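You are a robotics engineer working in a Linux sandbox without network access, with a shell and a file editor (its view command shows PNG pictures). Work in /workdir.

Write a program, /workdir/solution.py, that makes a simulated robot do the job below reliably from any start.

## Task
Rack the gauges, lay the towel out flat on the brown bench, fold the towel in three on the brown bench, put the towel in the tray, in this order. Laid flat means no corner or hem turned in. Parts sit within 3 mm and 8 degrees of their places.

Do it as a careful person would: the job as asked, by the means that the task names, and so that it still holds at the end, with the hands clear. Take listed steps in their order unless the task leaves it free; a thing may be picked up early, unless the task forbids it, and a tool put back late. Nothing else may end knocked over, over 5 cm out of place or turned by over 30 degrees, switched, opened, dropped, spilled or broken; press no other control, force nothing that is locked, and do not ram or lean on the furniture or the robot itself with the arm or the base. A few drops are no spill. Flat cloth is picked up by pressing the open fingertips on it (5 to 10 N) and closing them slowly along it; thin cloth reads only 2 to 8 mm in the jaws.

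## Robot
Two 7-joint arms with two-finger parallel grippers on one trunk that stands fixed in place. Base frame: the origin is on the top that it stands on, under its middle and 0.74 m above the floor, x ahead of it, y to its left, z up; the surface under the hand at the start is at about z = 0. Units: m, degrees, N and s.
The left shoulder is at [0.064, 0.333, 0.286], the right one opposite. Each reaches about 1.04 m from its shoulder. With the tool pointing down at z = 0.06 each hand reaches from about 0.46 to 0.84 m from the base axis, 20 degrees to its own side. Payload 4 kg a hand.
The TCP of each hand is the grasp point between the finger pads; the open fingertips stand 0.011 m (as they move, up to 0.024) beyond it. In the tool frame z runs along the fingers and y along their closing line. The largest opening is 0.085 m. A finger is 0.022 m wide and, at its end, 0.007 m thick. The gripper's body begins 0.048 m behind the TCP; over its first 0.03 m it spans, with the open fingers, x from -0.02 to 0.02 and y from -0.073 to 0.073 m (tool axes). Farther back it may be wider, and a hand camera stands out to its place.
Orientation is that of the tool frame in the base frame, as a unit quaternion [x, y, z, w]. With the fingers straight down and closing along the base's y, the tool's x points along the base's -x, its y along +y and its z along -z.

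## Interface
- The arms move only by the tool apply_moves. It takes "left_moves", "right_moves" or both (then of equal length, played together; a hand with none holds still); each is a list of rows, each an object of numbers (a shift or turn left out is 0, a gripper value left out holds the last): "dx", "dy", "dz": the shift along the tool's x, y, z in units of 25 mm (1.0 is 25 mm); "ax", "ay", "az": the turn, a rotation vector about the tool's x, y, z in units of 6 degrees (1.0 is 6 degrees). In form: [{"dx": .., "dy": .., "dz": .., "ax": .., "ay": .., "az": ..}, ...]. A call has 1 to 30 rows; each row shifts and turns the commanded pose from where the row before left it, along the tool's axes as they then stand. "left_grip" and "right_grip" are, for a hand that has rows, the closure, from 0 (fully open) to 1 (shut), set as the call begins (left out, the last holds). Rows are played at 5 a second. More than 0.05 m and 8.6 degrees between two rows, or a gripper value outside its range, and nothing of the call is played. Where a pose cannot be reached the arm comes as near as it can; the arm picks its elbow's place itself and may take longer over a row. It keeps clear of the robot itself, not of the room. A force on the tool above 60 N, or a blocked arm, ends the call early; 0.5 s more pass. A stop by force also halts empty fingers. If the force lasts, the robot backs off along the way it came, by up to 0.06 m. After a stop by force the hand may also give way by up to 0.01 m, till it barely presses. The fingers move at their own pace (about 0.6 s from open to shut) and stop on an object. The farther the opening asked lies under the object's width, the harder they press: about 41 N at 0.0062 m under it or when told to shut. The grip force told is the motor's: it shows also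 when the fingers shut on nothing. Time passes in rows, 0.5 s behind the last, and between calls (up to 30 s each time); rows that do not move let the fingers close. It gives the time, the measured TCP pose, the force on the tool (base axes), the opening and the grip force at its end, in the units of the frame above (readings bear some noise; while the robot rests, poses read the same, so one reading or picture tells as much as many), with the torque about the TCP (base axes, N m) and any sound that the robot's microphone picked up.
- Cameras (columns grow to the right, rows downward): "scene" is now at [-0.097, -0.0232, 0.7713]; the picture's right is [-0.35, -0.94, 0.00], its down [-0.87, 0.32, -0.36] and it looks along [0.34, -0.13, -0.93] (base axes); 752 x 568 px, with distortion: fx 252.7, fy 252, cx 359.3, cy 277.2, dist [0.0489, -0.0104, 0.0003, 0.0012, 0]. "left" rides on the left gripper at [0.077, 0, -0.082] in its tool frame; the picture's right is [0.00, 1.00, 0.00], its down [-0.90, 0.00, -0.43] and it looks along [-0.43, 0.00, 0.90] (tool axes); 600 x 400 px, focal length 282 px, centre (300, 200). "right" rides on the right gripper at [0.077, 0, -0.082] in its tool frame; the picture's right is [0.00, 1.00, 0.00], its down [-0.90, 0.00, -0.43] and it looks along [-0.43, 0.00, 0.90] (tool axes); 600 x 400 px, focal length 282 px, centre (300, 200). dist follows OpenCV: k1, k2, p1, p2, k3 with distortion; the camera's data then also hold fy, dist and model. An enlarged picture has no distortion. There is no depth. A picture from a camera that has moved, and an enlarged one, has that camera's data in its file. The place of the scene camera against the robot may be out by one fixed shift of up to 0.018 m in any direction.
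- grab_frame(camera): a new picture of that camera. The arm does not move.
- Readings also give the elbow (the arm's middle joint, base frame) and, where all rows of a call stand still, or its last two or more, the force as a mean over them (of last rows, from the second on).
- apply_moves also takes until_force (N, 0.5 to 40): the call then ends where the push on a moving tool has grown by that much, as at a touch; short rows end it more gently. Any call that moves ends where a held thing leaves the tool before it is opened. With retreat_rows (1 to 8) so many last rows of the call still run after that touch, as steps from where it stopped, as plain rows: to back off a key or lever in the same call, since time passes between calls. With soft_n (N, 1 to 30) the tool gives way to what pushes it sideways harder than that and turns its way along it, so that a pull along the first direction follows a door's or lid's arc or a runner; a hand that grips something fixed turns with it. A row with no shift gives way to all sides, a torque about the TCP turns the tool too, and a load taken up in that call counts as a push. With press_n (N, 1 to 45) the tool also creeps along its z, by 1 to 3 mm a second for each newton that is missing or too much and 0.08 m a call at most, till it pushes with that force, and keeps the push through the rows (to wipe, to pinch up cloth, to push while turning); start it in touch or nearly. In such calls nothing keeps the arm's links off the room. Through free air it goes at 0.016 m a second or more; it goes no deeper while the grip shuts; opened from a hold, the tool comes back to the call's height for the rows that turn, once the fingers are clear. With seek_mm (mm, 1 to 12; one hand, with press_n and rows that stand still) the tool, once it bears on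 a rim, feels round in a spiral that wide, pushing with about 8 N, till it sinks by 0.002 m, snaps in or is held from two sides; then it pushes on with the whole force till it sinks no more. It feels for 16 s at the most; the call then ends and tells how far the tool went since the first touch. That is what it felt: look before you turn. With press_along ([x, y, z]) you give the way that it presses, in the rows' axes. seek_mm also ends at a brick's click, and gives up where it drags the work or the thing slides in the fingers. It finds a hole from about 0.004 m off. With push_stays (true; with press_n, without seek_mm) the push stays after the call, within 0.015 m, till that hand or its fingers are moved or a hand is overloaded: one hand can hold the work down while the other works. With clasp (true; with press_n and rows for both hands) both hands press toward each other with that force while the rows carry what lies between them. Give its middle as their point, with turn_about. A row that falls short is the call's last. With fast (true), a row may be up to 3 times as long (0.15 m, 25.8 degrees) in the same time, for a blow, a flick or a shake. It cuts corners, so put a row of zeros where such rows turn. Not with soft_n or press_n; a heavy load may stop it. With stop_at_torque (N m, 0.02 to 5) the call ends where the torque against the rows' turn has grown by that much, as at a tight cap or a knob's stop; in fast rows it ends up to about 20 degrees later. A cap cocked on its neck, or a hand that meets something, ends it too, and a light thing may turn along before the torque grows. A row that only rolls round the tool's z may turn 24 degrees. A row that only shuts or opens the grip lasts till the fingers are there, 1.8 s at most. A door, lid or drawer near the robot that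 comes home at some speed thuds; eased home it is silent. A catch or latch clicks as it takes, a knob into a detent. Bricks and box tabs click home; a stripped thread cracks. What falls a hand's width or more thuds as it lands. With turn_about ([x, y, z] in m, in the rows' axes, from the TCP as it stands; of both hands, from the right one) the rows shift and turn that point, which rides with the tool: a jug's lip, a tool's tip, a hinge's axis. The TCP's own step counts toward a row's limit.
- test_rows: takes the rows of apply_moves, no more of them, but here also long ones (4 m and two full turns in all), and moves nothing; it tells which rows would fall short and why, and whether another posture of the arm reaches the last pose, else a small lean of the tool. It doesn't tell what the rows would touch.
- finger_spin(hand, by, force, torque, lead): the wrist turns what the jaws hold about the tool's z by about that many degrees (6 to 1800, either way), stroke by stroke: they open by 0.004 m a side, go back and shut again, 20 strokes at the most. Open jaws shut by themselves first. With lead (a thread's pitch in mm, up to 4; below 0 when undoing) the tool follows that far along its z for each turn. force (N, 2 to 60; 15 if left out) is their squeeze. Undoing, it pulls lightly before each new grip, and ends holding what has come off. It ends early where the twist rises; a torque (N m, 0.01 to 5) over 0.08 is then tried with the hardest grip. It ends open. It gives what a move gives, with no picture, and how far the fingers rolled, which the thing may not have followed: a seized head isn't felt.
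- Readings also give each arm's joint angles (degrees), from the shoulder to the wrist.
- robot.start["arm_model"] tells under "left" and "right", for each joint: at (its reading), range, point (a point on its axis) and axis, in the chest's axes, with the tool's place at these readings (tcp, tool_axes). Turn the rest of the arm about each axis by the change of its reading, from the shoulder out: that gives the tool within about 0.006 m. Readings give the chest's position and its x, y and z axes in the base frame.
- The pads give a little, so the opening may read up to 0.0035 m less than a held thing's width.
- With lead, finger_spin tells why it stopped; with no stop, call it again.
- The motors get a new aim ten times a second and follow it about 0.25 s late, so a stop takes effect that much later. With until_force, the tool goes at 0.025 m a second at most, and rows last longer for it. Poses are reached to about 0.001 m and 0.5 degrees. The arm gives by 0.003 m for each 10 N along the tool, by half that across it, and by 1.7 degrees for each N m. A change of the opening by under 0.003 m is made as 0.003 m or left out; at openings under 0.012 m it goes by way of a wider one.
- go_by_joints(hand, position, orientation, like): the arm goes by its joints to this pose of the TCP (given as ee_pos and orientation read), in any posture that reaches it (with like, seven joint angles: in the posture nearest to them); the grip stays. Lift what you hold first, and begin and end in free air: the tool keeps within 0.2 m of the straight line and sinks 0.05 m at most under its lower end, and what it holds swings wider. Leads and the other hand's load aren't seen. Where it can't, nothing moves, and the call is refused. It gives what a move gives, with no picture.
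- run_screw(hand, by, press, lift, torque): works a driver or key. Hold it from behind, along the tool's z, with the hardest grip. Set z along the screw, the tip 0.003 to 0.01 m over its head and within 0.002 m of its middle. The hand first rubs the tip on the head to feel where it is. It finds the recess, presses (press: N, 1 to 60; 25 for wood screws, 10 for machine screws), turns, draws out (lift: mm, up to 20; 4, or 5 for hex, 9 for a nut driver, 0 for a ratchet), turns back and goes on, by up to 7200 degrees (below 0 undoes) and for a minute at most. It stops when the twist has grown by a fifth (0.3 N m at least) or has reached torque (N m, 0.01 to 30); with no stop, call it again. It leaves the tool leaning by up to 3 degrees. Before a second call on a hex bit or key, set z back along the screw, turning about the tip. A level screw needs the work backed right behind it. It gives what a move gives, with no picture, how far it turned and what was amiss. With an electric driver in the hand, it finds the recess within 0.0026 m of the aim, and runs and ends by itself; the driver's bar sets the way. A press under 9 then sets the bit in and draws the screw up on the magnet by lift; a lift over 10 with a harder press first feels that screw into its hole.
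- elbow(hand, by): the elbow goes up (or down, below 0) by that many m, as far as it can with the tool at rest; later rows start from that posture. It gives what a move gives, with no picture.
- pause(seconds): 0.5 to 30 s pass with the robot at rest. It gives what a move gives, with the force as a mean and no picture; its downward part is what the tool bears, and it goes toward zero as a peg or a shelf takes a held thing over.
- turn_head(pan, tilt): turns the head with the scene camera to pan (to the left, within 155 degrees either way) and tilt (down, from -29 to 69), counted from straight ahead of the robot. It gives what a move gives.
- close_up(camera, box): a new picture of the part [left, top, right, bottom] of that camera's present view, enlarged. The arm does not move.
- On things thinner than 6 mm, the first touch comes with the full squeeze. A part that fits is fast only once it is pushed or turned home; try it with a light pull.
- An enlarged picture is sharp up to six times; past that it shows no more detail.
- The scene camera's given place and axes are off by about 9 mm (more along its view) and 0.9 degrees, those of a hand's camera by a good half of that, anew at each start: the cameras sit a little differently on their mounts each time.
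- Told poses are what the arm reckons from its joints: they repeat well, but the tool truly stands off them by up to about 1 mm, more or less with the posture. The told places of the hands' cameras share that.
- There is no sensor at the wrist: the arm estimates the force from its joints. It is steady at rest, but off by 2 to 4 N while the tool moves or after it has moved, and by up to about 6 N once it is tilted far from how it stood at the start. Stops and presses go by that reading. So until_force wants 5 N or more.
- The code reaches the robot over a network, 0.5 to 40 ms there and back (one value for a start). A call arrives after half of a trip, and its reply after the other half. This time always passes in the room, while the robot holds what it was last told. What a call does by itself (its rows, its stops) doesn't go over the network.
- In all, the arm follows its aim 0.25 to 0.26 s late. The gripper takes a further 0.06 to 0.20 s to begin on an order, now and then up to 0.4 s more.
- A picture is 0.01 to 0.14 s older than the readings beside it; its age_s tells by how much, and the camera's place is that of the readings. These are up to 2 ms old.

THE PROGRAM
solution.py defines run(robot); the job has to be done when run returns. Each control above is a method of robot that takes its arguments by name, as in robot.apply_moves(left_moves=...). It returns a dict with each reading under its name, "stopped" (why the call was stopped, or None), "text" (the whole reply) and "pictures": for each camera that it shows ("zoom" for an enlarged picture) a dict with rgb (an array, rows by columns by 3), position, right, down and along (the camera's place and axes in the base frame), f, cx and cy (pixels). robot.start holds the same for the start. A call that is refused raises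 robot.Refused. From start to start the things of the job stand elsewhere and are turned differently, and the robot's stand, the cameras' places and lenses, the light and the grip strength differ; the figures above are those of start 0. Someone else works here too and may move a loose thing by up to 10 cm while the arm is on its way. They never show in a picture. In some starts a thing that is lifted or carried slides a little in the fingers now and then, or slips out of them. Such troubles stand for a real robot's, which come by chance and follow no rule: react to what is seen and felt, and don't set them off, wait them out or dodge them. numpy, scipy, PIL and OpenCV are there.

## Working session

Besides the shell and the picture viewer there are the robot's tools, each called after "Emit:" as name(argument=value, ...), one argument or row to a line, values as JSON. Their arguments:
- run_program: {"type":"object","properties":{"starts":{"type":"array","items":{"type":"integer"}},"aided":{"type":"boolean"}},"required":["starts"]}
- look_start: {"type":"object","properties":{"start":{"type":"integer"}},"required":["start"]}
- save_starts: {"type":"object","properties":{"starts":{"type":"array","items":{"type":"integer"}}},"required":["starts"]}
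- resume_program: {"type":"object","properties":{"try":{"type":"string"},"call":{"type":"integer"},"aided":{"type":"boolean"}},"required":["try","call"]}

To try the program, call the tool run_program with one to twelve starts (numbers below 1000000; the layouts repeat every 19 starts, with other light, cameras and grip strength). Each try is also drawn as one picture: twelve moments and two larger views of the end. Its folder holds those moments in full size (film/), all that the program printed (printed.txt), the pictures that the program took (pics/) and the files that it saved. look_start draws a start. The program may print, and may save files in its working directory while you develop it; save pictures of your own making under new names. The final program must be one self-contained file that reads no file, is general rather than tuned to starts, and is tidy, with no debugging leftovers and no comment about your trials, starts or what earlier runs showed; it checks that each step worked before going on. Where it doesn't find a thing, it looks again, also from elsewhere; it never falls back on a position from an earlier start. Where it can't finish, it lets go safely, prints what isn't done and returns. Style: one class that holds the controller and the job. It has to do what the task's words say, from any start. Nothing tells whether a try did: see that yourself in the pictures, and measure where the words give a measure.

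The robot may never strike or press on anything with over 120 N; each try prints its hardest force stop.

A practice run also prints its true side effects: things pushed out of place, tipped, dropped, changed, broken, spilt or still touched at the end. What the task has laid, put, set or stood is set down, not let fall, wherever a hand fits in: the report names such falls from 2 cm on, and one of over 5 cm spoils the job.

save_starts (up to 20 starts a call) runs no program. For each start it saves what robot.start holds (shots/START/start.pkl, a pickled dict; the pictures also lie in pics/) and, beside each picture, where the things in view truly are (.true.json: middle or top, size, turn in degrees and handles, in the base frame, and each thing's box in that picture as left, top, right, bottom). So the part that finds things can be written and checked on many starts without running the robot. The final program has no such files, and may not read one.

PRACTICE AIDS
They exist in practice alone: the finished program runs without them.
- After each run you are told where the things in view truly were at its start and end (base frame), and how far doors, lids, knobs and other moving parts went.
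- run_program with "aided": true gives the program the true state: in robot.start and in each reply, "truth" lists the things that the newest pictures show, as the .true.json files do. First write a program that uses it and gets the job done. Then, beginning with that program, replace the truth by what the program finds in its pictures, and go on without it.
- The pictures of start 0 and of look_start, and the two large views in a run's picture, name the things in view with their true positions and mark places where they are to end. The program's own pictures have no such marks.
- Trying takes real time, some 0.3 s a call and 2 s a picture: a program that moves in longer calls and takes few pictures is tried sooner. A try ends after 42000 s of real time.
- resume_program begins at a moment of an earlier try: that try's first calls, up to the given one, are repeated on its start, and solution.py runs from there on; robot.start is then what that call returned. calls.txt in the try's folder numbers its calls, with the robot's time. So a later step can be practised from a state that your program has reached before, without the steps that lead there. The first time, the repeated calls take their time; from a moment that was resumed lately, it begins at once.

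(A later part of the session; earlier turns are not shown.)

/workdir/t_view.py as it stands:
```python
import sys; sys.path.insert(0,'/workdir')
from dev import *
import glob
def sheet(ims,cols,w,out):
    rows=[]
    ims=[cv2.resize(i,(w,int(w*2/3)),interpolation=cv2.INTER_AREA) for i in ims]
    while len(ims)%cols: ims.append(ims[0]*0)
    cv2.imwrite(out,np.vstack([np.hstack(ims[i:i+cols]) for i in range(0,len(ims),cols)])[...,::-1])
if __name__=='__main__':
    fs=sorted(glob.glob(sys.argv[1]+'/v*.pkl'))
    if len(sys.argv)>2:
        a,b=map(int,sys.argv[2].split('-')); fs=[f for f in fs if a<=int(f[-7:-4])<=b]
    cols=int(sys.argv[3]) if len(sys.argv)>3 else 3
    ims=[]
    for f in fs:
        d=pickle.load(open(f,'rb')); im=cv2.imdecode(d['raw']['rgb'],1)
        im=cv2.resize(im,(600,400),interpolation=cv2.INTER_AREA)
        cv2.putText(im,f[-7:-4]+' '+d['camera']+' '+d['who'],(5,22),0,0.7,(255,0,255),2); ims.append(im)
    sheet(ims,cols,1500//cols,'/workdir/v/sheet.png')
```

```bash
cd /workdir && cat src/80_towel.py src/99_tail.py
```

```text
    # ------------------------------------------------------------------ moving the tray

    def find_tray(self):
        """Look where the tray is now."""
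        if self.tray:
            views = [self.view_from_above(self.tray.centre)]
            self.tray = self.find_level(views, "blue", TRAY_SIZE, TRAY_HEIGHT, self.tray_outline())
            self.note("tray at", self.tray)
        if not self.tray:
            self.survey()
        self.require(self.tray, "the tray isn't in sight")

    def tray_room(self, centres):
        """How much room the tray would have at these places, also from the towel where that lies outside it."""
        cloth = self.heap[self.outside(self.tray, self.heap) > 0.01][::2]
        return np.minimum(self.box_fits(centres, np.full(len(centres), self.tray.angle), TRAY_SIZE, for_tray=True),
                          self.outside(self.tray, cloth + self.tray.centre - centres[:, None]).min(1, initial=1) - 0.01)

    def plan_sliding(self, goal):
        """The cheapest way to slide the tray to a goal, straight or round one corner, and the hand's pose on its rim."""
        start, share = self.tray.centre, np.linspace(0, 1, 7)[:, None, None]
        detours = np.array(list(product(np.linspace(-0.12, 0.12, 13), repeat=2)))
        vias = (start + goal) / 2 + detours
        ways = np.r_[start + share * (vias - start), vias + share * (goal - vias)]
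        room = self.tray_room(ways.reshape(-1, 2)).reshape(ways.shape[:2])
        lack = np.maximum(0, min(0.012, room[0, 0], room[-1, 0]) - 0.002 - room.min(0))
        way = ways[[0, 3, 6, 10, 13], (np.linalg.norm(detours, axis=1) + 100 * lack).argmin()]
        offsets, legs = self.at(way - start, 0.0), np.diff(way, axis=0) / np.linalg.norm(goal - start)
        outline = self.rectangle(TRAY_SIZE - 0.003, TRAY_HEIGHT + 0.007, 0.05, 6)
        rim = self.laid(outline, np.array([[*start, self.tray.angle]]))[0]
        points = rim.mean(1)[:, None, None]
        tilts = np.array([0, -15, 15, -30, 30]) * DEG
        rotations = self.attitude(self.bearing(rim[:, 1] - rim[:, 0])[:, None, None] + np.array([[0], [np.pi]]), tilts)
        positions = points + 0.012 * (-UP - rotations[..., 2])
        arms = points[..., :2] - start
        base = 2000 * lack.min() + tilts ** 2 + (10 * np.abs(arms @ (legs[:, ::-1] * [1, -1]).T) - 2 * arms @ legs.T).sum(-1)
        plans = []
        for hand in HANDS:
            cost = base + 0.6 * sum(self.grip_cost(hand, self.tray, positions + offset, rotations, RIM_GRIP) for offset in offsets)
            best = np.unravel_index(cost.argmin(), cost.shape)
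            plans.append(Record(cost=cost[best], hand=hand, position=positions[best], rotation=rotations[best], offsets=offsets))
        return min(plans, key=lambda plan: plan.cost)

    def drag_tray(self, plan):
        """Take the tray by its rim, if a look shows it still in its place, and slide it as planned."""
        hand, position, rotation, place = plan.hand, plan.position, plan.rotation, [*self.tray.centre, self.tray.angle]
        if not self.reach({hand: (self.hover(position), rotation)}, RIM_GRIP):
            return
        fit, score = self.fit_outline([self.picture(hand)], lambda trials: self.laid(self.tray_outline(), trials),
                                      place, [0.004, 0.004, 0.015], 0.003)
        self.note("tray", fit - place, round(score, 2), round(self.tray.score, 2))
        if np.linalg.norm(fit[:2] - place[:2]) > 0.01:
            return
        self.follow({hand: [(position + 0.035 * UP, rotation)]})
        if self.follow({hand: [(position, rotation)]}, until_force=8):
            self.hold([hand], opening=0.0)
            self.note("rim", self.width(hand), self.force(hand))
            if 0.001 < self.width(hand) < 0.008:
                if self.tray_home is None:
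                    self.tray_home = self.tray.centre
                self.follow({hand: [(position + offset + 0.001 * UP, rotation) for offset in plan.offsets]}, step=0.02)
                moved = (self.aim[hand][0] - position)[:2]
                self.heap = self.heap + moved * (self.outside(self.tray, self.heap) < 0)[:, None]
                self.tray.centre = self.tray.centre + moved
            self.note("slid", self.width(hand), self.force(hand))
            self.hold([hand], opening=RIM_GRIP)

    def slide_tray(self, goal):
        """Slide the tray until its centre is at goal. Tells whether it is."""
        for _ in range(5):
            if np.linalg.norm(goal - self.tray.centre) < 0.012:
                break
            plan = self.plan_sliding(goal)
            self.note("slide", plan.hand, plan.offsets[[2, 4], :2], round(plan.cost, 1), plan.position)
            if plan.cost < 30:
                self.drag_tray(plan)
            self.find_tray()
        return np.linalg.norm(goal - self.tray.centre) < 0.03

    def move_tray(self, cost_of, spacing):
        """Slide the tray to where a cost, reckoned with the tray there, is least. Tells whether there is such a place."""
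        tray, options = self.tray, []
        centres = tray.centre + spacing * np.array(list(product(range(-11, 12), repeat=2)))
        centres = centres[np.linalg.norm(centres - tray.centre, axis=1) < 0.33]
        for centre in [tray.centre, *centres[self.tray_room(centres) > 0.012]]:
            self.tray, way = Record(**{**vars(tray), "centre": centre}), np.linalg.norm(centre - tray.centre)
            jut = max(0, self.outside(self.bench, self.corners(self.tray)).max())
            options.append((cost_of() + (way > 0) * (2 + 4 * way + 30 * jut), centre))
        self.tray = tray
        self.note("tray options", len(options), [(round(cost, 1), centre) for cost, centre in sorted(options, key=lambda option: option[0])[:3]])
        for cost, centre in sorted(options, key=lambda option: option[0])[:12]:
            if cost < 40 and (centre is tray.centre or self.plan_sliding(centre).cost < 15):
                return self.slide_tray(centre)
        return False

    def make_room(self):
        """Find where the towel can be laid and folded; if the tray leaves no room for that, slide it aside."""
        self.homes, self.layings = self.find_homes(), {}
        if not self.homes or self.homes[0].cost > 4.5:
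            self.find_tray()
            self.move_tray(lambda: min([box.cost for box in self.places_for(TOWEL_SIZE + [0.06, 0.0])], default=np.inf), 0.04)
            self.homes = self.find_homes()
        self.require(self.homes, "there is no room to lay the towel flat")

    # ------------------------------------------------------------------ handling the towel

    def holds_cloth(self, hand):
        return 0.0012 < self.width(hand) < 0.035

    def fingertips(self, hand):
        return self.aim[hand][0] + TIP * self.aim[hand][1][:, 2]

    def follow_plans(self, plans, first, last=None, **options):
        """Move the hands through some keys of their plans, after bringing up an elbow that has sunk sideways."""
        for hand in plans:
            if np.linalg.norm(self.placed(hand, self.posture(hand, *self.pose(hand)))[2] - self.state[hand + "_elbow"]) > 0.08:
                self.call("elbow", hand=hand, by=0.15)
                self.note("raised", hand, self.state[hand + "_joint angles"])
        return self.follow({hand: list(zip(*plan.poses))[first:last] for hand, plan in plans.items()}, **options)

    def let_go(self, hands, opening=PINCH + 0.008, onward=None):
        """Open the fingers and lift them clear. A hem that they hold doubled back is first stroked out onward."""
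        if onward is not None and self.draw:
            self.hold(hands, 2, opening=0.024)
            self.shift(hands, self.at(self.draw * self.unit(onward), 0.008), step=0.015)
        else:
            self.hold(hands, 2, opening=opening)
        self.shift(hands, 0.04 * UP, step=0.02)
        self.rise(hands)

    def sight_pinch(self, hand, plan, shape):
        """Correct a plan by a look at the towel's outline under the hand. Tells whether it still lies as it did."""
        view, point = self.picture(hand), plan.grip.points[0]
        now = self.towel_shape([view], point, 0.17, shape.z)
        distances = np.linalg.norm(shape.outline - point[:2], axis=1)
        old = shape.outline[(distances < distances.min() + 0.04) & shape.seen]
        old = old[self.sample(view, self.morph(view.free, cv2.MORPH_ERODE, 12).astype(np.uint8), self.at(old, shape.z)) > 0]
        if not now or len(old) < 20:
            return bool(now)
        offset = np.zeros(2)
        for _ in range(25):
            gaps = now.outline - (old + offset)[:, None]
            gaps = gaps[np.arange(len(old)), np.linalg.norm(gaps, axis=-1).argmin(1)]
            offset += gaps.mean(0)
        misfit = np.linalg.norm(gaps, axis=1).mean()
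        self.note("sight", hand, offset, round(misfit, 4), len(old))
        if misfit < 0.002:
            plan.poses[0][:, :2] += np.outer(np.linspace(1, 0, len(plan.poses[0])), offset)
        return misfit < 0.006 and np.linalg.norm(offset) < 0.03

    def pinch(self, plans, shape, opening=PINCH):
        """Pinch the towel where the hands' plans begin. Tells whether all hands hold it."""
        hands = list(plans)
        if not self.reach({hand: (self.hover(plan.poses[0][0]), plan.poses[1][0]) for hand, plan in plans.items()}, opening):
            return False
        if not all(self.sight_pinch(hand, plan, shape) for hand, plan in plans.items()):
            return False
        self.follow({hand: [(plan.poses[0][0] + 0.03 * UP, plan.poses[1][0])] for hand, plan in plans.items()}, step=0.04)
        for hand, plan in plans.items():
            self.follow({hand: [(plan.poses[0][0] - 0.012 * UP, plan.poses[1][0])]}, until_force=5)
        self.note("touch", [(self.pose(hand)[0] - plan.poses[0][0], self.force(hand)) for hand, plan in plans.items()])
        self.hold(hands, 4, opening=0.0, press_n=7)
        self.shift(hands, 0.012 * UP, step=0.012, opening=0.0)
        self.note("pinched", [(self.width(hand), self.state[hand + "_grasp_force"]) for hand in hands])
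        if all(map(self.holds_cloth, hands)):
            return True
        self.shift(hands, -0.009 * UP)
        self.let_go(hands)
        return False

    def stretch(self, hands):
        """Draw two hands apart until the towel is taut between them. Gives the distance of their fingertips."""
        first, second = map(self.fingertips, hands)
        span = np.linalg.norm(second - first)
        ways = dict(zip(hands, np.outer((-1, 1), (second - first) / span)))
        self.follow({hand: [(self.aim[hand][0] + way * (0.5 - span) / 2, self.aim[hand][1])] for hand, way in ways.items()},
                    step=0.0048, until_force=8)
        self.note("taut", [self.force(hand) for hand in hands], self.state["stopped"])
        self.follow({hand: [(self.aim[hand][0] - 0.004 * way, self.aim[hand][1])] for hand, way in ways.items()})
        return np.linalg.norm(self.fingertips(hands[1]) - self.fingertips(hands[0]))

    def present_holds(self, plans):
        points = [self.fingertips(hand) for hand in plans]
        for (hand, plan), point, other in zip(plans.items(), points, points[::-1]):
            closing = self.bearing(self.aim[hand][1][:, 1])
            angle = self.bearing(other - point) if len(plans) == 2 else closing
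            yield Record(point=point, angle=angle, turns={closing - angle: 0}, held=True, side=plan.grip.side * (len(plans) - 1))

    def put_down(self, hands, onward=None):
        """Lower what these hands hold of the towel to the bench, where they are, and let go."""
        holding = [hand for hand in hands if self.holds_cloth(hand)]
        if holding and (height := min(self.fingertips(hand)[2] for hand in holding)) > 0.04:
            self.shift(holding, min(0, 0.1 - height) * UP)
            self.shift(holding, (0.02 - min(height, 0.1)) * UP, until_force=8)
        self.last_holds = np.array([self.fingertips(hand)[:2] for hand in hands])
        self.let_go(hands, onward=onward)

    def lay_down(self, laying, first):
        """Lay the held towel down as planned, drawing it out behind the hands, and let go."""
        plans, hands = laying.plans, list(laying.plans)
        if len(hands) == 2:
            span = np.linalg.norm(self.fingertips(hands[1]) - self.fingertips(hands[0]))
            apart = np.diff([plan.poses[0] + TIP * plan.poses[1][..., 2] for plan in plans.values()], axis=0)[0] * [1, 1, 0]
            for plan, side in zip(plans.values(), (1, -1)):
                plan.poses[0][:] += side * apart * (1 - span / np.linalg.norm(apart, axis=1, keepdims=True)) / 2
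        self.heap = self.corners(laying.box)
        for keys in ((first, 6), (6, None)):
            self.follow_plans(plans, *keys, step=0.035)
            holding = [hand for hand in hands if self.holds_cloth(hand)]
            self.note("laid", [(self.width(hand), self.force(hand)) for hand in hands], [self.aim[hand][0] for hand in hands])
            if len(holding) < len(hands):
                break
        if len(holding) == 1 < len(hands) and self.fingertips(holding[0])[2] > 0.1:
            self.rest([OTHER[holding[0]]], OPENING)
            if single := self.plan_laying(list(self.present_holds({holding[0]: plans[holding[0]]})), 0.0, holding):
                return self.lay_down(single, 2)
        flipped = [plan.grip.side for plan in plans.values()] == [-1, 1]
        self.put_down(hands, laying.box.angle if flipped else None)

    def hem_hold(self, tip, angle, side):
        """A hold by the end of a hem, which runs from there at this angle with the cloth to one side (1 is left)."""
        slant = side * 22 * DEG
        turns = {np.pi / 2: 0, np.pi / 2 + slant: 0.5, np.pi / 2 - slant: 1.5, 0.0: 2.5}
        point = tip + INSET * (self.unit(angle) + self.unit(angle + side * np.pi / 2))
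        return Record(point=self.at(point, 0.002), angle=angle, held=False, side=side,
                      turns={turn + flip: cost for turn, cost in turns.items() for flip in (0, np.pi)})

    def corner_hold(self, corner, hem):
        return self.hem_hold(corner.tip, corner.hems[hem], 1 - 2 * hem)

    def spreading_choices(self, shape):
        """Ways to lift the towel for spreading it, the most promising first: by an edge, two corners, one or any point."""
        choices, corners = [], self.find_corners(shape)
        for points in self.straight_edges(shape):
            doubt, span = self.judge_edge(shape, points)
            usable = points[self.free_space(points + INSET * self.unit(self.bearing(points[-1] - points[0]) + np.pi / 2)) > 0.016]
            if len(usable) < 180:
                continue
            doubt, points, holds = doubt + 0.015 * (len(points) - len(usable)), usable, []
            for line, side in ((points, 1), (points[::-1], -1)):
                angle = self.bearing(line[70] - line[15])
                tip = line[15] + self.unit(angle) * ((line[0] - line[15]) @ self.unit(angle))
                tip = next((corner.tip for corner in corners if np.linalg.norm(corner.tip - tip) < 0.012), tip)
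                holds.append(self.hem_hold(tip, angle, side))
            choices.append(Record(doubt=doubt, span=span, holds=holds, taut=True))
        for pair in combinations(corners, 2):
            distance, heading = np.linalg.norm(pair[1].tip - pair[0].tip), self.bearing(pair[1].tip - pair[0].tip)
            errors = np.abs(self.wrap(np.array([pair[0].hems, pair[1].hems + np.pi]) - heading))
            span = min([known for known in SPANS if known > distance - 0.015], default=SPANS[-1])
            doubt = 2.4 + 0.4 * (errors.min(1) ** 2).sum() - 0.6 * np.log(pair[0].score * pair[1].score)
            choices.append(Record(doubt=doubt + 9 * (distance < 0.15), span=span, taut=False,
                                  holds=list(map(self.corner_hold, pair, errors.argmin(1)))))
        for corner in corners:
            hold = self.corner_hold(corner, 0)
            hold.angle, hold.side = hold.angle + np.pi / 4, 0
            hold.turns = dict.fromkeys((np.arange(4) + 0.5) * np.pi / 2, 0)
            choices.append(Record(doubt=4.3 - np.log(corner.score), span=0.0, holds=[hold], taut=True))
        inner = shape.cells[np.linalg.norm(shape.cells[:, None] - shape.outline[::5], axis=-1).min(1) > 0.015]
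        for point in self.random.permutation(inner)[:8]:
            hold = Record(point=self.at(point, 0.002), angle=self.bearing(shape.box.centre - point), held=False, side=0,
                          turns=dict.fromkeys(np.arange(8) * np.pi / 4, 0))
            choices.append(Record(doubt=9 - 10 * np.linalg.norm(point - shape.box.centre), span=0.0, holds=[hold], taut=True))
        for choice in choices:
            points = np.array([hold.point for hold in choice.holds])
            again = np.linalg.norm(points[:, None, :2] - self.last_holds, axis=-1).min(1).max() < 0.05
            choice.doubt += 2 * again + 0.5 * self.random.random() + 20 * (self.outside(self.bench, points).max() > -0.014)
        return sorted([choice for choice in choices if choice.doubt < 20], key=lambda choice: choice.doubt)

    def spread_towel(self, shape):
        """Lift the towel by the best holds that the hands can take, and lay it down drawn out."""
        best, limit = None, np.inf
        for choice in self.spreading_choices(shape):
            if choice.doubt < limit - 0.5:
                self.note("choice", round(choice.doubt, 1), choice.span, choice.taut, [hold.point[:2] for hold in choice.holds])
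                laying = self.plan_laying(choice.holds, choice.span, flip_cost=10 if choice.doubt < 2 else 3)
                if laying and choice.doubt + 0.2 * laying.cost < limit:
                    best, limit = (choice, laying), choice.doubt + 0.2 * laying.cost
        self.require(best, "no hand can take the towel where it lies")
        choice, laying = best
        self.note("chosen", round(choice.doubt, 1), choice.span, choice.taut, [(hand, round(plan.turn / DEG)) for hand, plan in laying.plans.items()])
        self.last_holds = np.r_[self.last_holds[-6:], [hold.point[:2] for hold in choice.holds]]
        if not self.pinch(laying.plans, shape):
            return
        hands = list(laying.plans)
        if choice.taut:
            return self.lay_down(laying, 1)
        self.follow_plans(laying.plans, 1, 5, step=0.04)
        span = self.stretch(hands) + 2 * INSET
        self.note("span", span)
        if abs(span - choice.span) > 0.04 and (other := self.plan_laying(list(self.present_holds(laying.plans)), span, hands)):
            return self.lay_down(other, 2)
        self.lay_down(laying, 5)

    def lay_flat(self):
        """Spread the towel until it lies flat where it can be folded. Gives its outline."""
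        for rounds in range(self.rounds):
            shape = self.find_towel()
            if self.is_flat(shape, 0.022 + 0.002 * rounds) and self.plan_folds(self.extent(shape, shape.box.angle)) < 30:
                return shape
            self.spread_towel(shape)
        self.require(False, "the towel doesn't come to lie flat")

    def fold_end(self, shape, angle, reach):
        """Fold the towel's back end, as seen along this angle, forward by a share of its length. Gives its new outline."""
        for _ in range(3):
            box = self.extent(shape, angle)
            cost, plans = self.plan_grips(self.fold_grips(box, reach * box.size[0]))
            self.note("fold", box.size, round(cost, 1), plans and [(hand, round(plan.turn / DEG)) for hand, plan in plans.items()])
            pinched = plans and self.pinch(plans, shape)
            if pinched:
                self.follow_plans(plans, 1, step=0.025)
                self.note("carried", [self.width(hand) for hand in plans])
                self.let_go(list(plans), onward=box.angle)
            shape, area = self.find_towel(0.008), shape.area
            if pinched or not plans or abs(shape.area / area - 1) > 0.04:
                break
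        return shape

    def is_folded(self, shape, angle, thirds):
        """Whether the outline is a tidy rectangle, so many thirds of the towel long at this angle."""
        box = self.extent(shape, angle)
        self.note("folded?", thirds, box.size, box.skew, box.gap, round(shape.area / box.size.prod(), 3))
        return (np.abs(box.size - TOWEL_SIZE * [thirds / 3, 1]) < [0.028, 0.03]).all() and box.skew < 0.04 and box.gap < 0.03

    def fold_towel(self, shape):
        """Fold the flat towel in three, one end over the other.

        Gives the new outline and the direction in which the upper end points, or None for that if it went wrong."""
        angle = self.extent(shape, shape.box.angle).angle
        if self.unit(angle) @ (self.tray.centre - shape.box.centre) < 0:
            angle += np.pi
        shape = self.fold_end(shape, angle, 2 / 3)
        if not self.is_folded(shape, angle, 2):
            return shape, None
        shape = self.fold_end(shape, angle + np.pi, 1)
        return shape, angle + np.pi if self.is_folded(shape, angle, 1) else None

    def plan_stowing(self, shape, angle, hands):
        """The cost and the plans for laying the folded towel in the tray, by so many hands on the side at this angle."""
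        box, best = self.extent(shape, angle), (np.inf, None)
        front, hang = box.size[0] / 2 - BITE, box.size[0] - BITE
        back, height = np.array([[hang + 0.008, hang + 0.075], [hang + 0.008, hang + 0.012], [hang - 0.035, hang - 0.015],
                                 [0.4 * hang, 0.5 * hang], [0, 0.012]]).T
        lift = self.at(box.centre + np.outer([front, front - 0.3 * hang], self.unit(box.angle)), [0.002, height[0]])
        for swing in self.wrap(self.tray.angle - box.angle + (hands - 1) * np.pi / 2 + np.array([0, np.pi])):
            if hands == 1 or abs(swing) < 2:
                middles = np.r_[lift, self.at(self.tray.centre + np.outer(front - back, self.unit(box.angle + swing)), height)]
                angles = box.angle + swing * (np.arange(len(middles)) > 1)
                across = self.at((box.size[1] / 2 - BITE) * self.unit(angles + np.pi / 2), 0.0)
                grips = [Record(points=middles + side * across, angles=angles, turns=self.end_turns(-side), held=False)
                         for side in ((-1, 1) if hands == 2 else (0,))]
                best = min(best, self.plan_grips(grips), key=lambda option: option[0])
        return best

    def stow_towel(self, shape, angle):
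        """Lay the folded towel, whose upper end points at this angle, in the tray. Tells whether it lies tidily in it.

        Both hands take it where all three layers end, once the tray is slid into their reach; else one takes a short side."""
        self.find_tray()
        self.move_tray(lambda: self.plan_stowing(shape, angle, 2)[0], 0.03)
        for _ in range(4):
            options = [self.plan_stowing(shape, angle, 2)]
            if options[0][0] > 25:
                options = [self.plan_stowing(shape, angle + turn, 1) for turn in (np.pi / 2, -np.pi / 2)]
            cost, plans = min(options, key=lambda option: option[0])
            self.note("stow", round(cost, 1), plans and [(hand, round(plan.turn / DEG)) for hand, plan in plans.items()])
            if plans and self.pinch(plans, shape, WIDE_PINCH):
                self.follow_plans(plans, 1, 3, step=0.025)
                self.follow_plans(plans, 3, step=0.015)
                self.note("carried", [self.width(hand) for hand in plans])
                self.heap = self.corners(self.tray)
                self.put_down(list(plans))
                return self.is_stowed()
            shape = self.find_towel(0.008)
            if not self.is_folded(shape, angle, 1):
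                break
        return False

    def is_stowed(self):
        """Whether the towel lies inside the tray, still folded."""
        self.find_tray()
        shape = self.find_towel(0.012)
        self.note("stowed?", self.outside(self.tray, shape.outline).max(), shape.box.size, round(shape.area / TOWEL_SIZE.prod(), 3))
        return (self.outside(self.tray, shape.outline).max() < 0.003 and shape.area > 0.28 * TOWEL_SIZE.prod()
                and (np.abs(shape.box.size - [TOWEL_SIZE[1], TOWEL_SIZE[0] / 3]) < 0.05).all())

    # ------------------------------------------------------------------ the job

    def put_towel_away(self):
        """Lay the towel flat, fold it and put it in the tray, beginning anew if it comes undone."""
        for _ in range(4):
            self.make_room()
            shape = self.lay_flat()
            self.note("FLAT")
            shape, angle = self.fold_towel(shape)
            if angle is not None and self.stow_towel(shape, angle):
                return
        self.require(False, "the towel doesn't stay folded")

    def check_rack(self):
        """Look at the rack once more, and put back any gauge that has left it."""
        views = [self.view_from_above(self.rack.centre)]
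        for name in self.racked():
            self.check_racked(name, views)
        self.rack_gauges()

    def return_tray(self):
        if self.tray_home is not None:
            self.require(self.slide_tray(self.tray_home), "the tray can't be slid back")

    def clear_hands(self):
        """Set down what a hand still holds, and take the hands away."""
        for hand in HANDS:
            if self.state[hand + "_grasp_force"] > 5:
                self.put_down([hand])
        self.rest(HANDS, OPENING)

    def attempt(self, step):
        """Do a step of the job. Tells whether it worked, and prints why if it didn't."""
        try:
            step()
            return True
        except Exception as trouble:
            print(f"Stopped: {trouble!r}")
            self.note("ERROR", __import__("traceback").format_exc())
            return False

    def run(self):
        steps = {"find the bench": self.get_ready, "rack the gauges": self.rack_gauges,
                 "lay the towel flat, fold it and put it in the tray": self.put_towel_away, "check the rack": self.check_rack}
        while steps and self.attempt(next(iter(steps.values()))):
            del steps[next(iter(steps))]
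        if self.bench:
            self.attempt(self.clear_hands)
            if not self.attempt(self.return_tray):
                steps["put the tray back"] = self.return_tray
            self.attempt(self.clear_hands)
        print("Not done: " + "; ".join(steps) if steps else "Done.")

def run(robot):
    Job(robot).run()
```

```bash
cd /workdir && ls runs | tail -30; ls runs/012_start82* | head -30; cat tw.sh lg.sh t_seq.py t_pick.py; ./tw.sh 012/82
```

```text
010_start44
010_start46
010_start48
010_start49
010_start50
010_start54
011_start57
011_start58
011_start59
011_start60
011_start61
011_start62
011_start64
011_start65
011_start67
011_start69
011_start72
011_start73
012_start78
012_start79
012_start82
012_start85
012_start86
012_start87
012_start89
012_start90
012_start91
012_start92
012_start93
012_start94
calls.txt
film
film.png
log.txt
pics
printed.txt
solution.py
v001.pkl
v002.pkl
v003.pkl
v004.pkl
v005.pkl
v006.pkl
v007.pkl
v008.pkl
v009.pkl
v010.pkl
v011.pkl
v012.pkl
v013.pkl
v014.pkl
v015.pkl
v016.pkl
v017.pkl
v018.pkl
v019.pkl
v020.pkl
v021.pkl
v022.pkl
v023.pkl
#!/bin/bash
# compact towel-phase digest
python3 - "$@" <<'PY'
import sys,re,os
for s in sys.argv[1:]:
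    out=[]; on=False
    for l in open('runs/%s/log.txt'%s.replace('/','_start')):
        m=re.match(r'\[(\d+)s w(\d+) c(\d+) v(\d+)\] (.*)',l)
        if not m:
            if 'Error' in l: out.append(l.strip()[:70])
            continue
        t=re.sub(r'np.float64|array|namespace|[()\[\],\x27]','',m[5]).split(); k=t[0]
        f=lambda x,n=0:('%.*f'%(n,1000*float(x)))
        if k=='variant': out.append('/'.join(t[1:]))
        if k in('gauges','GAUGES'): out.append('G%s@%s'%('ok' if k=='gauges' else 'FAIL',m[1])); on=True
        if k=='!!': out.append('!'+' '.join(t[1:4] if t[1]!='refused' else ['ref']+t[-4:])[:45])
        if not on: continue
        if k=='towel': out.append('\n  c%s v%s a%s'%(m[3],m[4],t[-2][:4]))
        if k=='TRUE': out.append('T'+t[1])
        if k=='chosen': out.append('%s:%s%s %s'%(t[1],t[2][:4],'e' if t[3]=='True' else 'p',''.join(x[0] if x.isalpha() else x for x in t[4:])))
        if k=='pinched': out.append('P'+'/'.join(f(x) for x in t[1::2]))
        if k=='span': out.append('sp'+f(t[1]))
        if k=='laid' and float(t[1])<0.0012 or k=='laid' and len(t)>12 and float(t[5])<0.0012: out.append('LOST')
        if k=='carried': out.append('car'+'/'.join(f(x) for x in t[1:]))
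        if k=='sight' and (float(t[4])>0.006 or abs(float(t[2]))+abs(float(t[3]))>0.02): out.append('sight?'+'/'.join(f(x) for x in t[2:5]))
        if k=='flat?': out.append('flat?'+'/'.join(f(x) for x in t[1:]))
        if k=='folded?': out.append('fold%s?'%t[1]+'/'.join(f(x) for x in t[2:]))
        if k=='stowed?': out.append('STOWED?'+'/'.join(f(x) for x in t[1:]))
        if k=='slid': out.append('slid'+f(t[1]))
        if k=='ERROR': out.append('ERROR')
        if k=='done': out.append('done@%s w%s'%(m[1],m[2]))
        if k in('FLAT','FOLDED','STOWED','raised','fold','stow'): out.append(k if k!='STOWED' else k+f(t[1]))
    print('==',s,*out)
PY
#!/bin/bash
# lg.sh run/start [grep -v pattern]
cat /workdir/runs/${1/\//_start}/log.txt | grep -v "${2:-ready}" | sed -e 's/namespace//g; s/np.float..//g; s/array//g; s/stopped in row . (.* hand): the force on the tool changed.*/TOUCH/; s/axis=(\[0., 0., 1.\]), //; s/\(\.[0-9][0-9][0-9]\)[0-9]*/\1/g; s/  */ /g; s/ w[0-9]* / /; s/; the commanded pose.*//' | cut -c1-${W:-170}
# t_seq.py size cols run/start[:v,v..] ...   top views at each 'towel' note, with true corners
from t_corner import *
import re,ast
def notes(run):
    L=open(f'runs/{run.replace("/","_start")}/log.txt').read().split('\n'); out=[]
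    for i,l in enumerate(L):
        m=re.match(r'\[\d+s w\d+ c(\d+) v(\d+)\] towel .* (\d+)$',l)
        if m:
            tr=re.search(r'TRUE (\S+) \S+ (\[\[.*)',L[i+1])
            out.append((int(m[2]),int(m[3]),tr and (tr[1],np.array(ast.literal_eval(tr[2])))))
    return out
def load(run,v,n):
    fs=[f'runs/{run.replace("/","_start")}/v{k:03d}.pkl' for k in range(v-n+1,v+1)]
    j,d=offline(fs[-1]); return j,[loadview(j,f) for f in fs]
if __name__=='__main__':
    size,cols=int(sys.argv[1]),int(sys.argv[2]); ims=[]
    for a in sys.argv[3:]:
        run,*sel=a.split(':'); N=notes(run)
        N=[x for x in N if str(x[0]) in sel[0].split(',')] if sel else N[1:]
        for v,n,tr in N:
            j,vs=load(run,v,n); c=j.heap.mean(0); R=0.29
            im=draw(j,vs,c,size=size,reach=R,txt=f'{run[4:]} v{v}'); sh=j.towel_shape(vs,c); c=sh.box.centre if sh else c
            if tr:
                for k,p in enumerate(tr[1]):
                    q=tuple(np.int32(size-1-(p[:2]-c+R)[::-1]/(2*R/size))); cv2.circle(im,q,4,(0,255,0),1); cv2.putText(im,'ABCD'[k],(q[0]+4,q[1]-3),0,.5,(0,255,0),2)
            ims.append(im)
    grid(ims,cols)
from t_view import *
ims=[]
for a in sys.argv[2:]:
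    r,ks=a.split(':')
    for k in ks.split(','):
        d=pickle.load(open(glob.glob(f'/workdir/runs/{r.replace("/","_start")}')[0]+'/v%03d.pkl'%int(k),'rb')); im=cv2.resize(cv2.imdecode(d['raw']['rgb'],1),(600,400),interpolation=cv2.INTER_AREA)
        cv2.putText(im,r+':'+k+' '+d['camera']+' '+d['who'],(5,22),0,0.7,(255,0,255),2); ims.append(im)
c=int(sys.argv[1]); sheet(ims,c,min(600,1500//c),'/workdir/v/sheet.png')
== 012/82 0.0 Gok@195 slid3 
  c149 v46 a0.31 T0.29 4.2:0.44p r90l270 P3/3 sp439 
  c177 v50 a0.66 T0.66 3.3:0.44e l270r270 P4/4 !None right hand ERROR raise RuntimeError(reason) RuntimeError: the towel isn't in sight slid3 done@418 w1827
```

```bash
cd /workdir && W=330 ./lg.sh 012/82 | sed -n '/c177/,$p' | head -40; grep -n "" runs/012_start82/calls.txt | sed -n '177,200p' | cut -c1-220; ls runs/012_start82/film
```

```text
[311s c177 v50] towel [0.406 0.024] 140 [0.353 0.296] 0.668 2
[311s c177 v50] TRUE 0.66 0.044 [[0.189, 0.022, 0.013], [0.361, 0.212, 0.031], [0.423, -0.035, 0.007], [0.402, -0.16, 0.007]]
[311s c177 v50] choice 3.3 0.44 True [([0.207, 0.025]), ([ 0.407, -0.094])]
[311s c177 v50] laying 0.44 (['left', 'right'], ([ 0.35 , -0.042]), 180, 0.08, [1, -1]) 1.9
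[311s c177 v50] chosen 3.3 0.44 True [('left', 270), ('right', 270)]
[324s c182 v51] sight left [0.001 0.002] 0.000 150
[324s c183 v52] sight right [0.002 0.001] 0.000 88
[330s c186 v52] touch [(([ 0.000, 0.000, -0.000]), ([-1.6, 0.7, 1. ])), (([ 0.000, 0.000, -0.001]), ([-1.5, -1.3, 1.1]))]
[334s c188 v52] pinched [(0.003, 41.9), (0.003, 41.6)]
[338s c189 v52] laid [(0.003, ([-1.4, -0.4, -1.7])), (0.003, ([-0.1, 0.9, -0.5]))] [([0.571, 0.076, 0.332 ]), ([ 0.571, -0.158, 0.332 ])]
[340s c190 v52] !! None ['right hand out of reach, approached as far as the arm can: row 4 (row 4: the arm would meet the other arm; short by 0.01 m and 1.0 degrees)']
[340s c190 v52] laid [(0.003, ([-2.2, -0.3, -2. ])), (0.003, ([ 0.7, -1.6, 0. ]))] [([0.491, 0.070, 0.238]), ([ 0.500, -0.154, 0.244])]
[385s c214 v59] ERROR Traceback (most recent call last):
 File "/workdir/job.py", line 1914, in attempt
 step()
 ~~~~^^
 File "/workdir/job.py", line 1886, in put_towel_away
 shape = self.lay_flat()
 File "/workdir/job.py", line 1790, in lay_flat
 shape = self.find_towel()
 File "/workdir/job.py", line 1261, in find_towel
 self.require(len(self.heap), "the towel isn't in sight")
 ~~~~~~~~~~~~^^^^^^^^^^^^^^^^^^^^^^^^^^^^^^^^^^^^^^^^^^^^
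 File "/workdir/job.py", line 1139, in require
 raise RuntimeError(reason)
RuntimeError: the towel isn't in sight

[388s c215 v59] slide right [[-0.019 -0.119]
 [-0.039 -0.238]] -0.1 [0.296 0.221 0.042 ]
[396s c219 v60] tray [-0.002 0.003 0.008] 0.32 0.63
[400s c222 v60] rim 0.002 [ 2.3 1.7 -0.7]
[403s c223 v60] slid 0.002 [ 0.3 0.2 -1.5]
[414s c229 v61] tray at (centre=([0.283 , 0.091]), angle=(3.081), size=([0.35, 0.22]), score=(0.721))
[418s c231 v61] done
177:177 310.6 s grab_frame
178:178 314.4 s go_by_joints
179:179 315.5 s apply_moves
180:180 323.1 s go_by_joints
181:181 324.1 s apply_moves
182:182 324.2 s grab_frame
183:183 324.3 s grab_frame
184:184 325.6 s apply_moves
185:185 327.7 s apply_moves
186:186 329.9 s apply_moves
187:187 332.6 s apply_moves
188:188 333.5 s apply_moves
189:189 337.8 s apply_moves
190:190 339.8 s apply_moves
191:191 341.1 s apply_moves
192:192 344.9 s apply_moves
193:193 346.5 s apply_moves
194:194 347.7 s apply_moves
195:195 348.6 s apply_moves
196:196 351.5 s go_by_joints
197:197 355.6 s go_by_joints
198:198 356.7 s apply_moves
199:199 356.7 s grab_frame
200:200 361.2 s go_by_joints
00_0s.png
01_28s.png
02_41s.png
03_64s.png
04_94s.png
05_113s.png
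06_146s.png
07_173s.png
08_221s.png
09_283s.png
10_341s.png
11_418s.png
```

View /workdir/runs/012_start82/film.png

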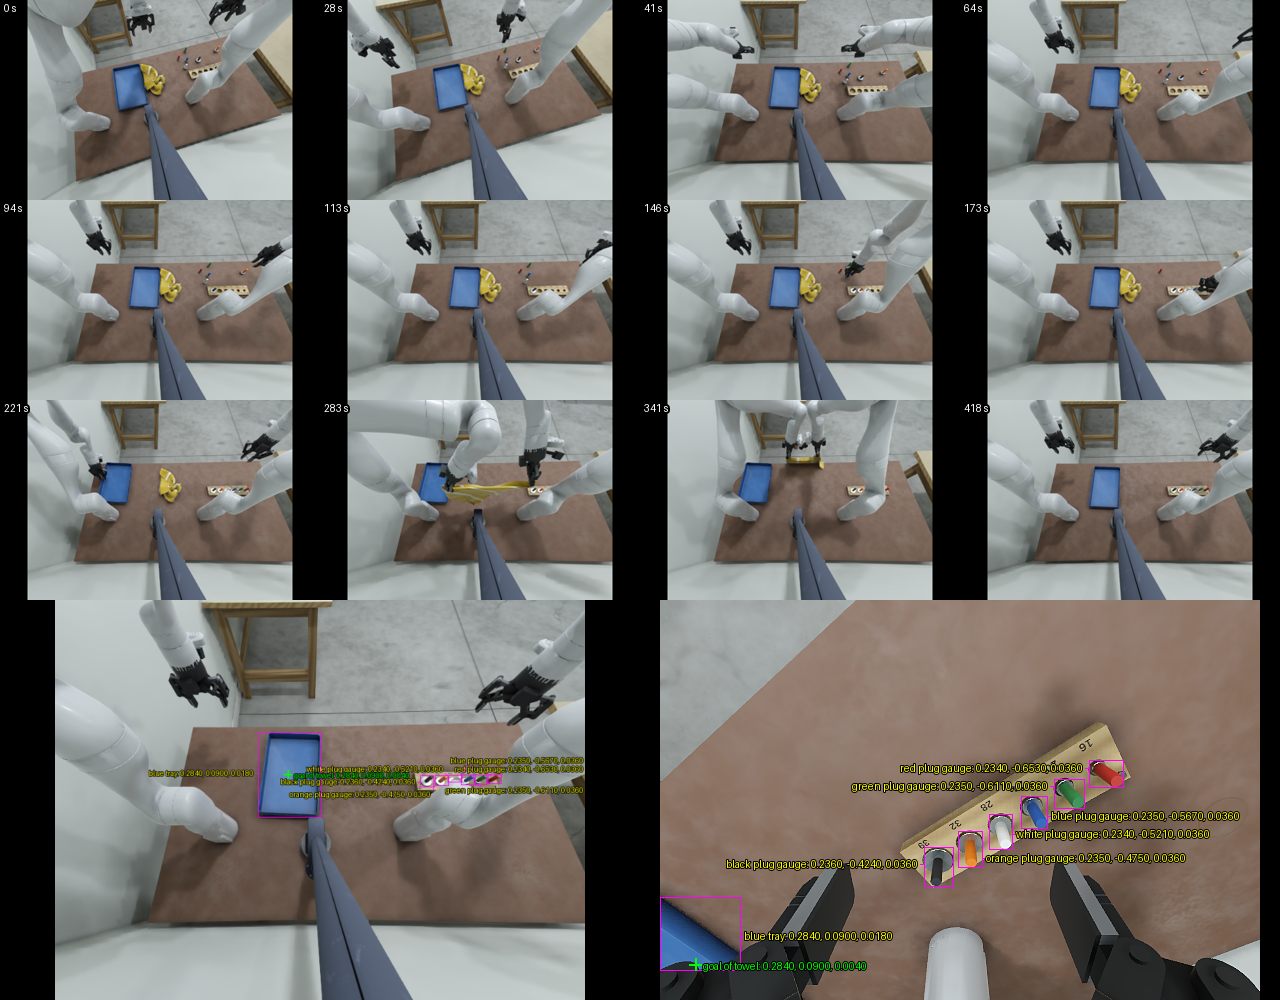

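```bash
cd /workdir && W=190 ./lg.sh 012/85 "gripped\|hole \|floor" | awk '/blue/{f=1} f' | head -90
```

```text
[129s c74 v26] plan blue (place=([ 0.235 , -0.564, 0.006 ]), standing=True, final=True)
[129s c74 v26] take blue right [ 16.547 29.382 129.345 0. 21.271 69.047] 0.0
[135s c78 v28] seen (base=([ 0.367, -0.240, 0. ]), score=(0.589))
[145s c83 v28] !! joints stopped (right hand): the held thing left the tool
[173s c97 v33] plan blue None
[173s c97 v33] plan green (place=([ 0.234, -0.608, 0.006 ]), standing=True, final=True)
[173s c97 v33] take green right [-52.687 42.535 96.215 0. 41.249 -52.687] 0.0
[202s c102 v35] seen (base=([ 0.359, -0.723, 0. ]), score=(0.580))
[211s c108 v36] held [-0.001 -0.000 0.000] [[-0.000 -0.001]] -0.023 0.63 1
[214s c110 v36] down [ 0.000 -0.000 -0.000] [ 2.4 -0.7 0.2] TOUCH
[217s c113 v37] racked? green [0.000 0.000 0. ] 0.53
[217s c113 v37] plan red (place=([ 0.234, -0.651, 0.006 ]), standing=True, final=True)
[217s c113 v37] take red right [ 0.397 32.612 135.381 0.274 36.005 0.140] -24.0
[222s c117 v39] seen (base=([ 0.227, -0.330, 0. ]), score=(0.504))
[232s c123 v40] held [ 0.000 -0.000 0.000] [[0.000 0.000]] -0.013 0.62 1
[235s c125 v40] down [-0.000 -0.001 0.001] [ 0.1 -2.3 0.2] TOUCH
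[237s c128 v41] racked? red [-0.000 -0.000 0. ] 0.5
[263s c142 v46] plan blue None
[316s c154 v51] plan blue (place=([-0.11, -0.13, 0. ]), standing=False, final=False)
[316s c154 v51] take blue right [-44.009 41.279 121.604 24.145 44.959 13.932 ] -29.999
[346s c159 v53] seen (base=([ 0.299, -0.479, 0.020]), axis=([-0.151, 0.979, -0.132]), score=(0.478))
[352s c163 v53] plan blue None
[398s c177 v58] plan blue None
[445s c189 v63] plan blue None
[491s c201 v68] plan blue None
[544s c213 v73] plan blue None
[594s c225 v78] plan blue None
[642s c237 v83] plan blue None
[689s c249 v88] plan blue None
[737s c261 v93] plan blue None
[787s c273 v98] plan blue (place=([ 0.235, -0.563 , 0.006 ]), standing=True, final=True)
[787s c273 v98] take blue right [ 43.087 62.694 138.579 -70.382 50.409 -156.757] 59.999
[804s c278 v100] seen (base=([ 0.299, -0.475, 0.015 ]), axis=([-0.158, 0.979, -0.120]), score=(0.651))
[804s c278 v100] plan blue None
[862s c292 v105] plan blue (place=([ 0.235, -0.563 , 0.006 ]), standing=True, final=True)
[862s c292 v105] take blue right [ 42.326 61.849 137.762 -68.737 50.873 -158.826] 59.999
[880s c297 v107] seen (base=([ 0.299, -0.475, 0.014]), axis=([-0.166, 0.979 , -0.117]), score=(0.641))
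[880s c297 v107] plan blue None
[928s c311 v112] plan blue None
[976s c323 v117] plan blue None
[1026s c335 v122] plan blue None
[1073s c347 v127] plan blue (place=([ 0.235, -0.563 , 0.006 ]), standing=True, final=True)
[1073s c347 v127] take blue right [ 42.864 62.973 138.173 -69.878 50.319 -156.974] 59.999
[1092s c352 v129] seen (base=([ 0.299, -0.475, 0.015 ]), axis=([-0.171, 0.978, -0.116]), score=(0.648))
[1098s c356 v129] plan blue None
[1098s c356 v129] ERROR Traceback (most recent call last):
 File "/workdir/job.py", line 1914, in attempt
 step()
 ~~~~^^
 File "/workdir/job.py", line 1133, in rack_gauges
 self.require(len(self.racked()) == len(GAUGES), "not racked: " + ", ".join(sorted(set(GAUGES) - self.racked())))
 ~~~~~~~~~~~~^^^^^^^^^^^^^^^^^^^^^^^^^^^^^^^^^^^^^^^^^^^^^^^^^^^^^^^^^^^^^^^^^^^^^^^^^^^^^^^^^^^^^^^^^^^^^^^^^^^^
 File "/workdir/job.py", line 1139, in require
 raise RuntimeError(reason)
RuntimeError: not racked: blue

[1138s c359 v129] done
```

```bash
cd /workdir && python3 t_pick.py 3 012/85:28,29,33,46,53,100; sed -n '78,86p' runs/012_start85/calls.txt; cat runs/012_start85/printed.txt | tail -5; grep -h "held thing left" runs/01[012]_*/log.txt | wc -l;  grep -c "held thing left" runs/01[012]_*/log.txt | tr '\n' ' ' | sed 's/runs.//g; s/.log.txt//g'
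```

```text
78 135.0 s close_up
79 135.8 s apply_moves
80 138.4 s apply_moves
81 139.5 s apply_moves
82 141.4 s apply_moves
83 144.6 s go_by_joints
84 149.3 s go_by_joints
85 152.7 s go_by_joints
86 154.1 s apply_moves
Stopped: RuntimeError('not racked: blue')
Not done: rack the gauges; lay the towel flat, fold it and put it in the tray; check the rack
40
010_start38:1 010_start39:0 010_start40:0 010_start41:12 010_start42:1 010_start43:1 010_start44:4 010_start46:2 010_start48:4 010_start49:0 010_start50:1 010_start54:2 011_start57:0 011_start58:0 011_start59:0 011_start60:1 011_start61:1 011_start62:1 011_start64:0 011_start65:0 011_start67:2 011_start69:0 011_start72:0 011_start73:0 012_start78:0 012_start79:0 012_start82:0 012_start85:1 012_start86:1 012_start87:0 012_start89:0 012_start90:1 012_start91:2 012_start92:2 012_start93:0 012_start94:0 
```

View /workdir/v/sheet.png

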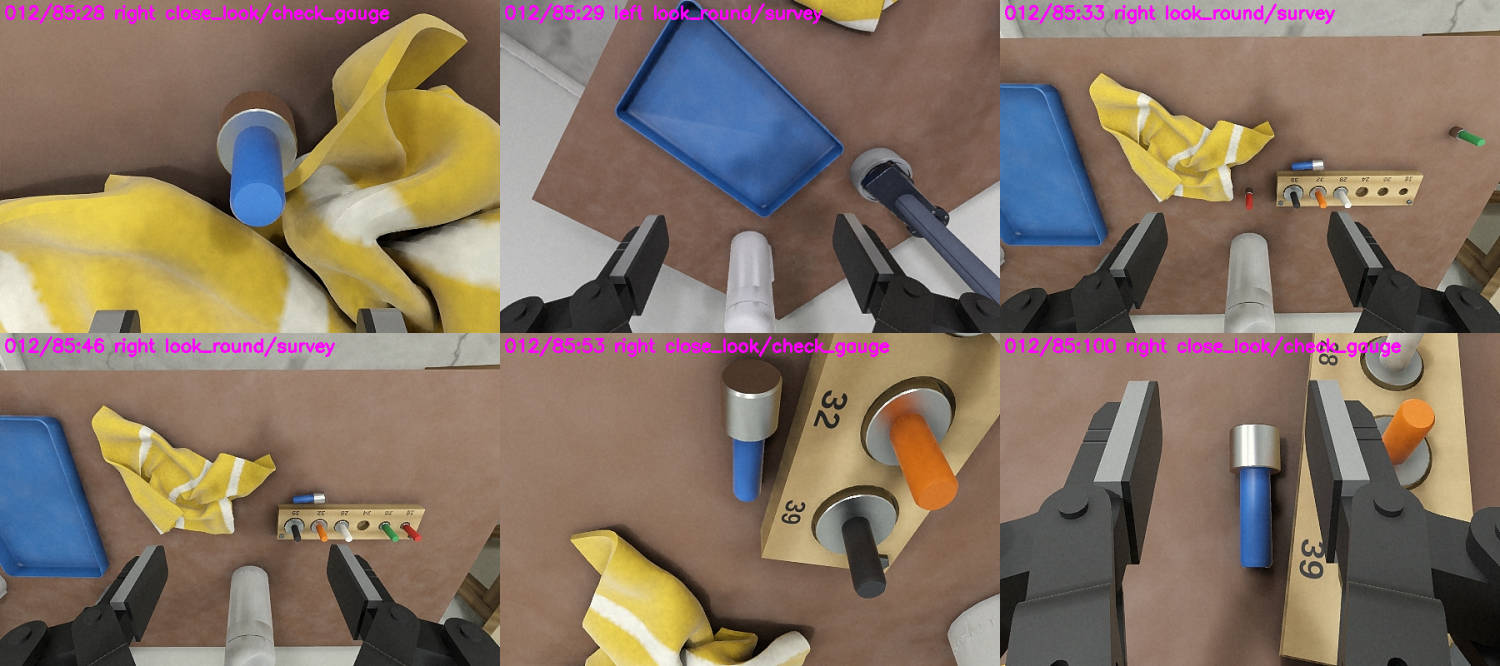

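```bash
cd /workdir && W=190 ./lg.sh 012/79 "floor" | grep -A12 "plan red" | head -40;  W=190 ./lg.sh 012/79 | grep "racked? red"; grep -h "racked?" runs/012_*/log.txt | sed 's/.*racked? //; s/np.float..//; s/[()]//g; s/\[//; s/\]//' | awk '{printf "%s %.1f %.2f\n",$1,1000*sqrt($2*$2+$3*$3),$5}' | sort -k2 -n -r | head -12 | tr '\n' ';'; grep -h "seek" runs/01[012]_*/log.txt | cut -c1-200 | head -20
```

```text
[66s c28 v14] plan red (place=([ 0.236, -0.305, 0.006 ]), standing=True, final=True)
[66s c28 v14] take red left [-58.244 41.240 99.305 0. 39.453 -58.244] 0.0
[82s c34 v16] seen (base=([ 0.316, -0.075, 0. ]), score=(0.475))
[87s c37 v16] gripped 0.013 [ 0.7 -1.5 2.2] 41.8
[92s c40 v17] held [-0.017 0.001 0.042] [[0.004 0.030]] 0.422 0.5 5
[92s c40 v17] hole [-0.000 0.002] 0.48
[94s c42 v17] down [-0.000 -0.000 0.026] [0.8 0.5 1. ] TOUCH
[111s c44 v18] held [0.002 0.001 0.001] [[0.002 0.019]] 0.305 0.47 5
[111s c44 v18] seek [0.002 0.003 0.024] [-4.2 -1.8 6.6] None
[114s c47 v19] held [-0.022 0.002 0.040] [[0.000 0.027]] 0.445 0.46 5
[114s c47 v19] hole [0.000 0.000] 0.48
[116s c49 v19] down [ 0.007 -0.001 0.032] [ 0.5 -0.7 -0.1] TOUCH
[120s c50 v19] !! stopped in row 2 (left hand): it sank and bears again, or is held from two sides
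[122s c54 v21] racked? red [-0.001 0.000 0. ] 0.23
[553s c271 v65] racked? red [-0.000 -0.001 0. ] 0.27
orange 8.0 0.57;orange 6.6 0.49;orange 6.4 0.54;red 6.2 0.21;orange 6.0 0.45;orange 5.9 0.55;black 5.9 0.65;red 5.6 0.49;green 5.6 0.46;blue 5.5 0.53;red 5.4 0.51;orange 5.4 0.43;[214s w1072 c124 v36] seek [0.0044 0.0059 0.0212] [ 0.4 -0.9  7.7] None
[235s w1533 c130 v38] seek [0.0001 0.0007 0.0218] [-1.8 -0.3  7.3] None
[256s w1944 c136 v40] seek [0.0007 0.0006 0.0218] [-2.6 -0.9  7.7] None
[262s w2026 c142 v42] seek [0.0005 0.0012 0.0229] [-2.2 -1.   1.1] None
[332s w2506 c181 v51] seek [-0.0005 -0.0025  0.007 ] [-1.9  0.4  0. ] None
[352s w2571 c188 v53] seek [ 0.0003 -0.0085  0.0075] [-0.1 -1.2  1. ] None
[366s w2620 c195 v55] seek [ 0.0001 -0.0019  0.01  ] [-0.5 -1.   0.8] None
[380s w2670 c202 v57] seek [ 0.     -0.0029  0.0084] [ 0.  -1.1  0.1] None
[602s w3537 c316 v89] seek [-0.0001  0.0058  0.0018] [-0.2 -0.4  0.6] None
[142s w368 c87 v29] seek [-0.0003  0.0018  0.0001] [1.2 1.  1.3] None
[182s w476 c118 v36] seek [-0.0005  0.0017 -0.0005] [ 1.1 -2.7 -2.2] None
[123s w435 c64 v22] seek [-0.0016  0.0009 -0.0052] [  2.3 -11.1  11.6] None
[122s w293 c57 v20] seek [ 0.0007  0.0018 -0.0005] [-3.3 -0.9  5.1] None
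[248s w621 c137 v43] seek [-0.0008  0.0012 -0.0003] [-2.   0.3 -2.6] None
[232s w630 c97 v32] seek [0.0005 0.0027 0.0006] [ 0.  -1.3  0.3] None
[122s w303 c57 v20] seek [-0.0016  0.0012 -0.0004] [3.2 2.3 8.8] None
[112s w359 c48 v20] seek [ 0.0001 -0.0003 -0.0001] [-2.4 -9.   8.4] None
[114s w274 c44 v18] seek [ 0.0014  0.0011 -0.0001] [2.8 1.8 7.9] None
[111s w269 c44 v18] seek [0.0025 0.0035 0.0244] [-4.2 -1.8  6.6] None
[120s w296 c51 v20] seek [0.0092 0.0003 0.0236] [ 1.8 -0.4  0.8] None
```

```bash
cd /workdir && python3 t_pick.py 3 012/79:16,17,18,19,21,65; W=250 ./lg.sh 012/79 "floor" | sed -n '/c50 v19/,+4p'
```

```text
[120s c50 v19] !! stopped in row 2 (left hand): it sank and bears again, or is held from two sides
[120s c51 v20] held [-0.015 -0.000 0.017] [[-0.003 0.015]] 0.312 0.55 3
[120s c51 v20] seek [0.009 0.000 0.023] [ 1.8 -0.4 0.8] None
[122s c54 v21] racked? red [-0.001 0.000 0. ] 0.23
[122s c54 v21] plan green (place=([ 0.236, -0.260, 0.006 ]), standing=True, final=True)
```

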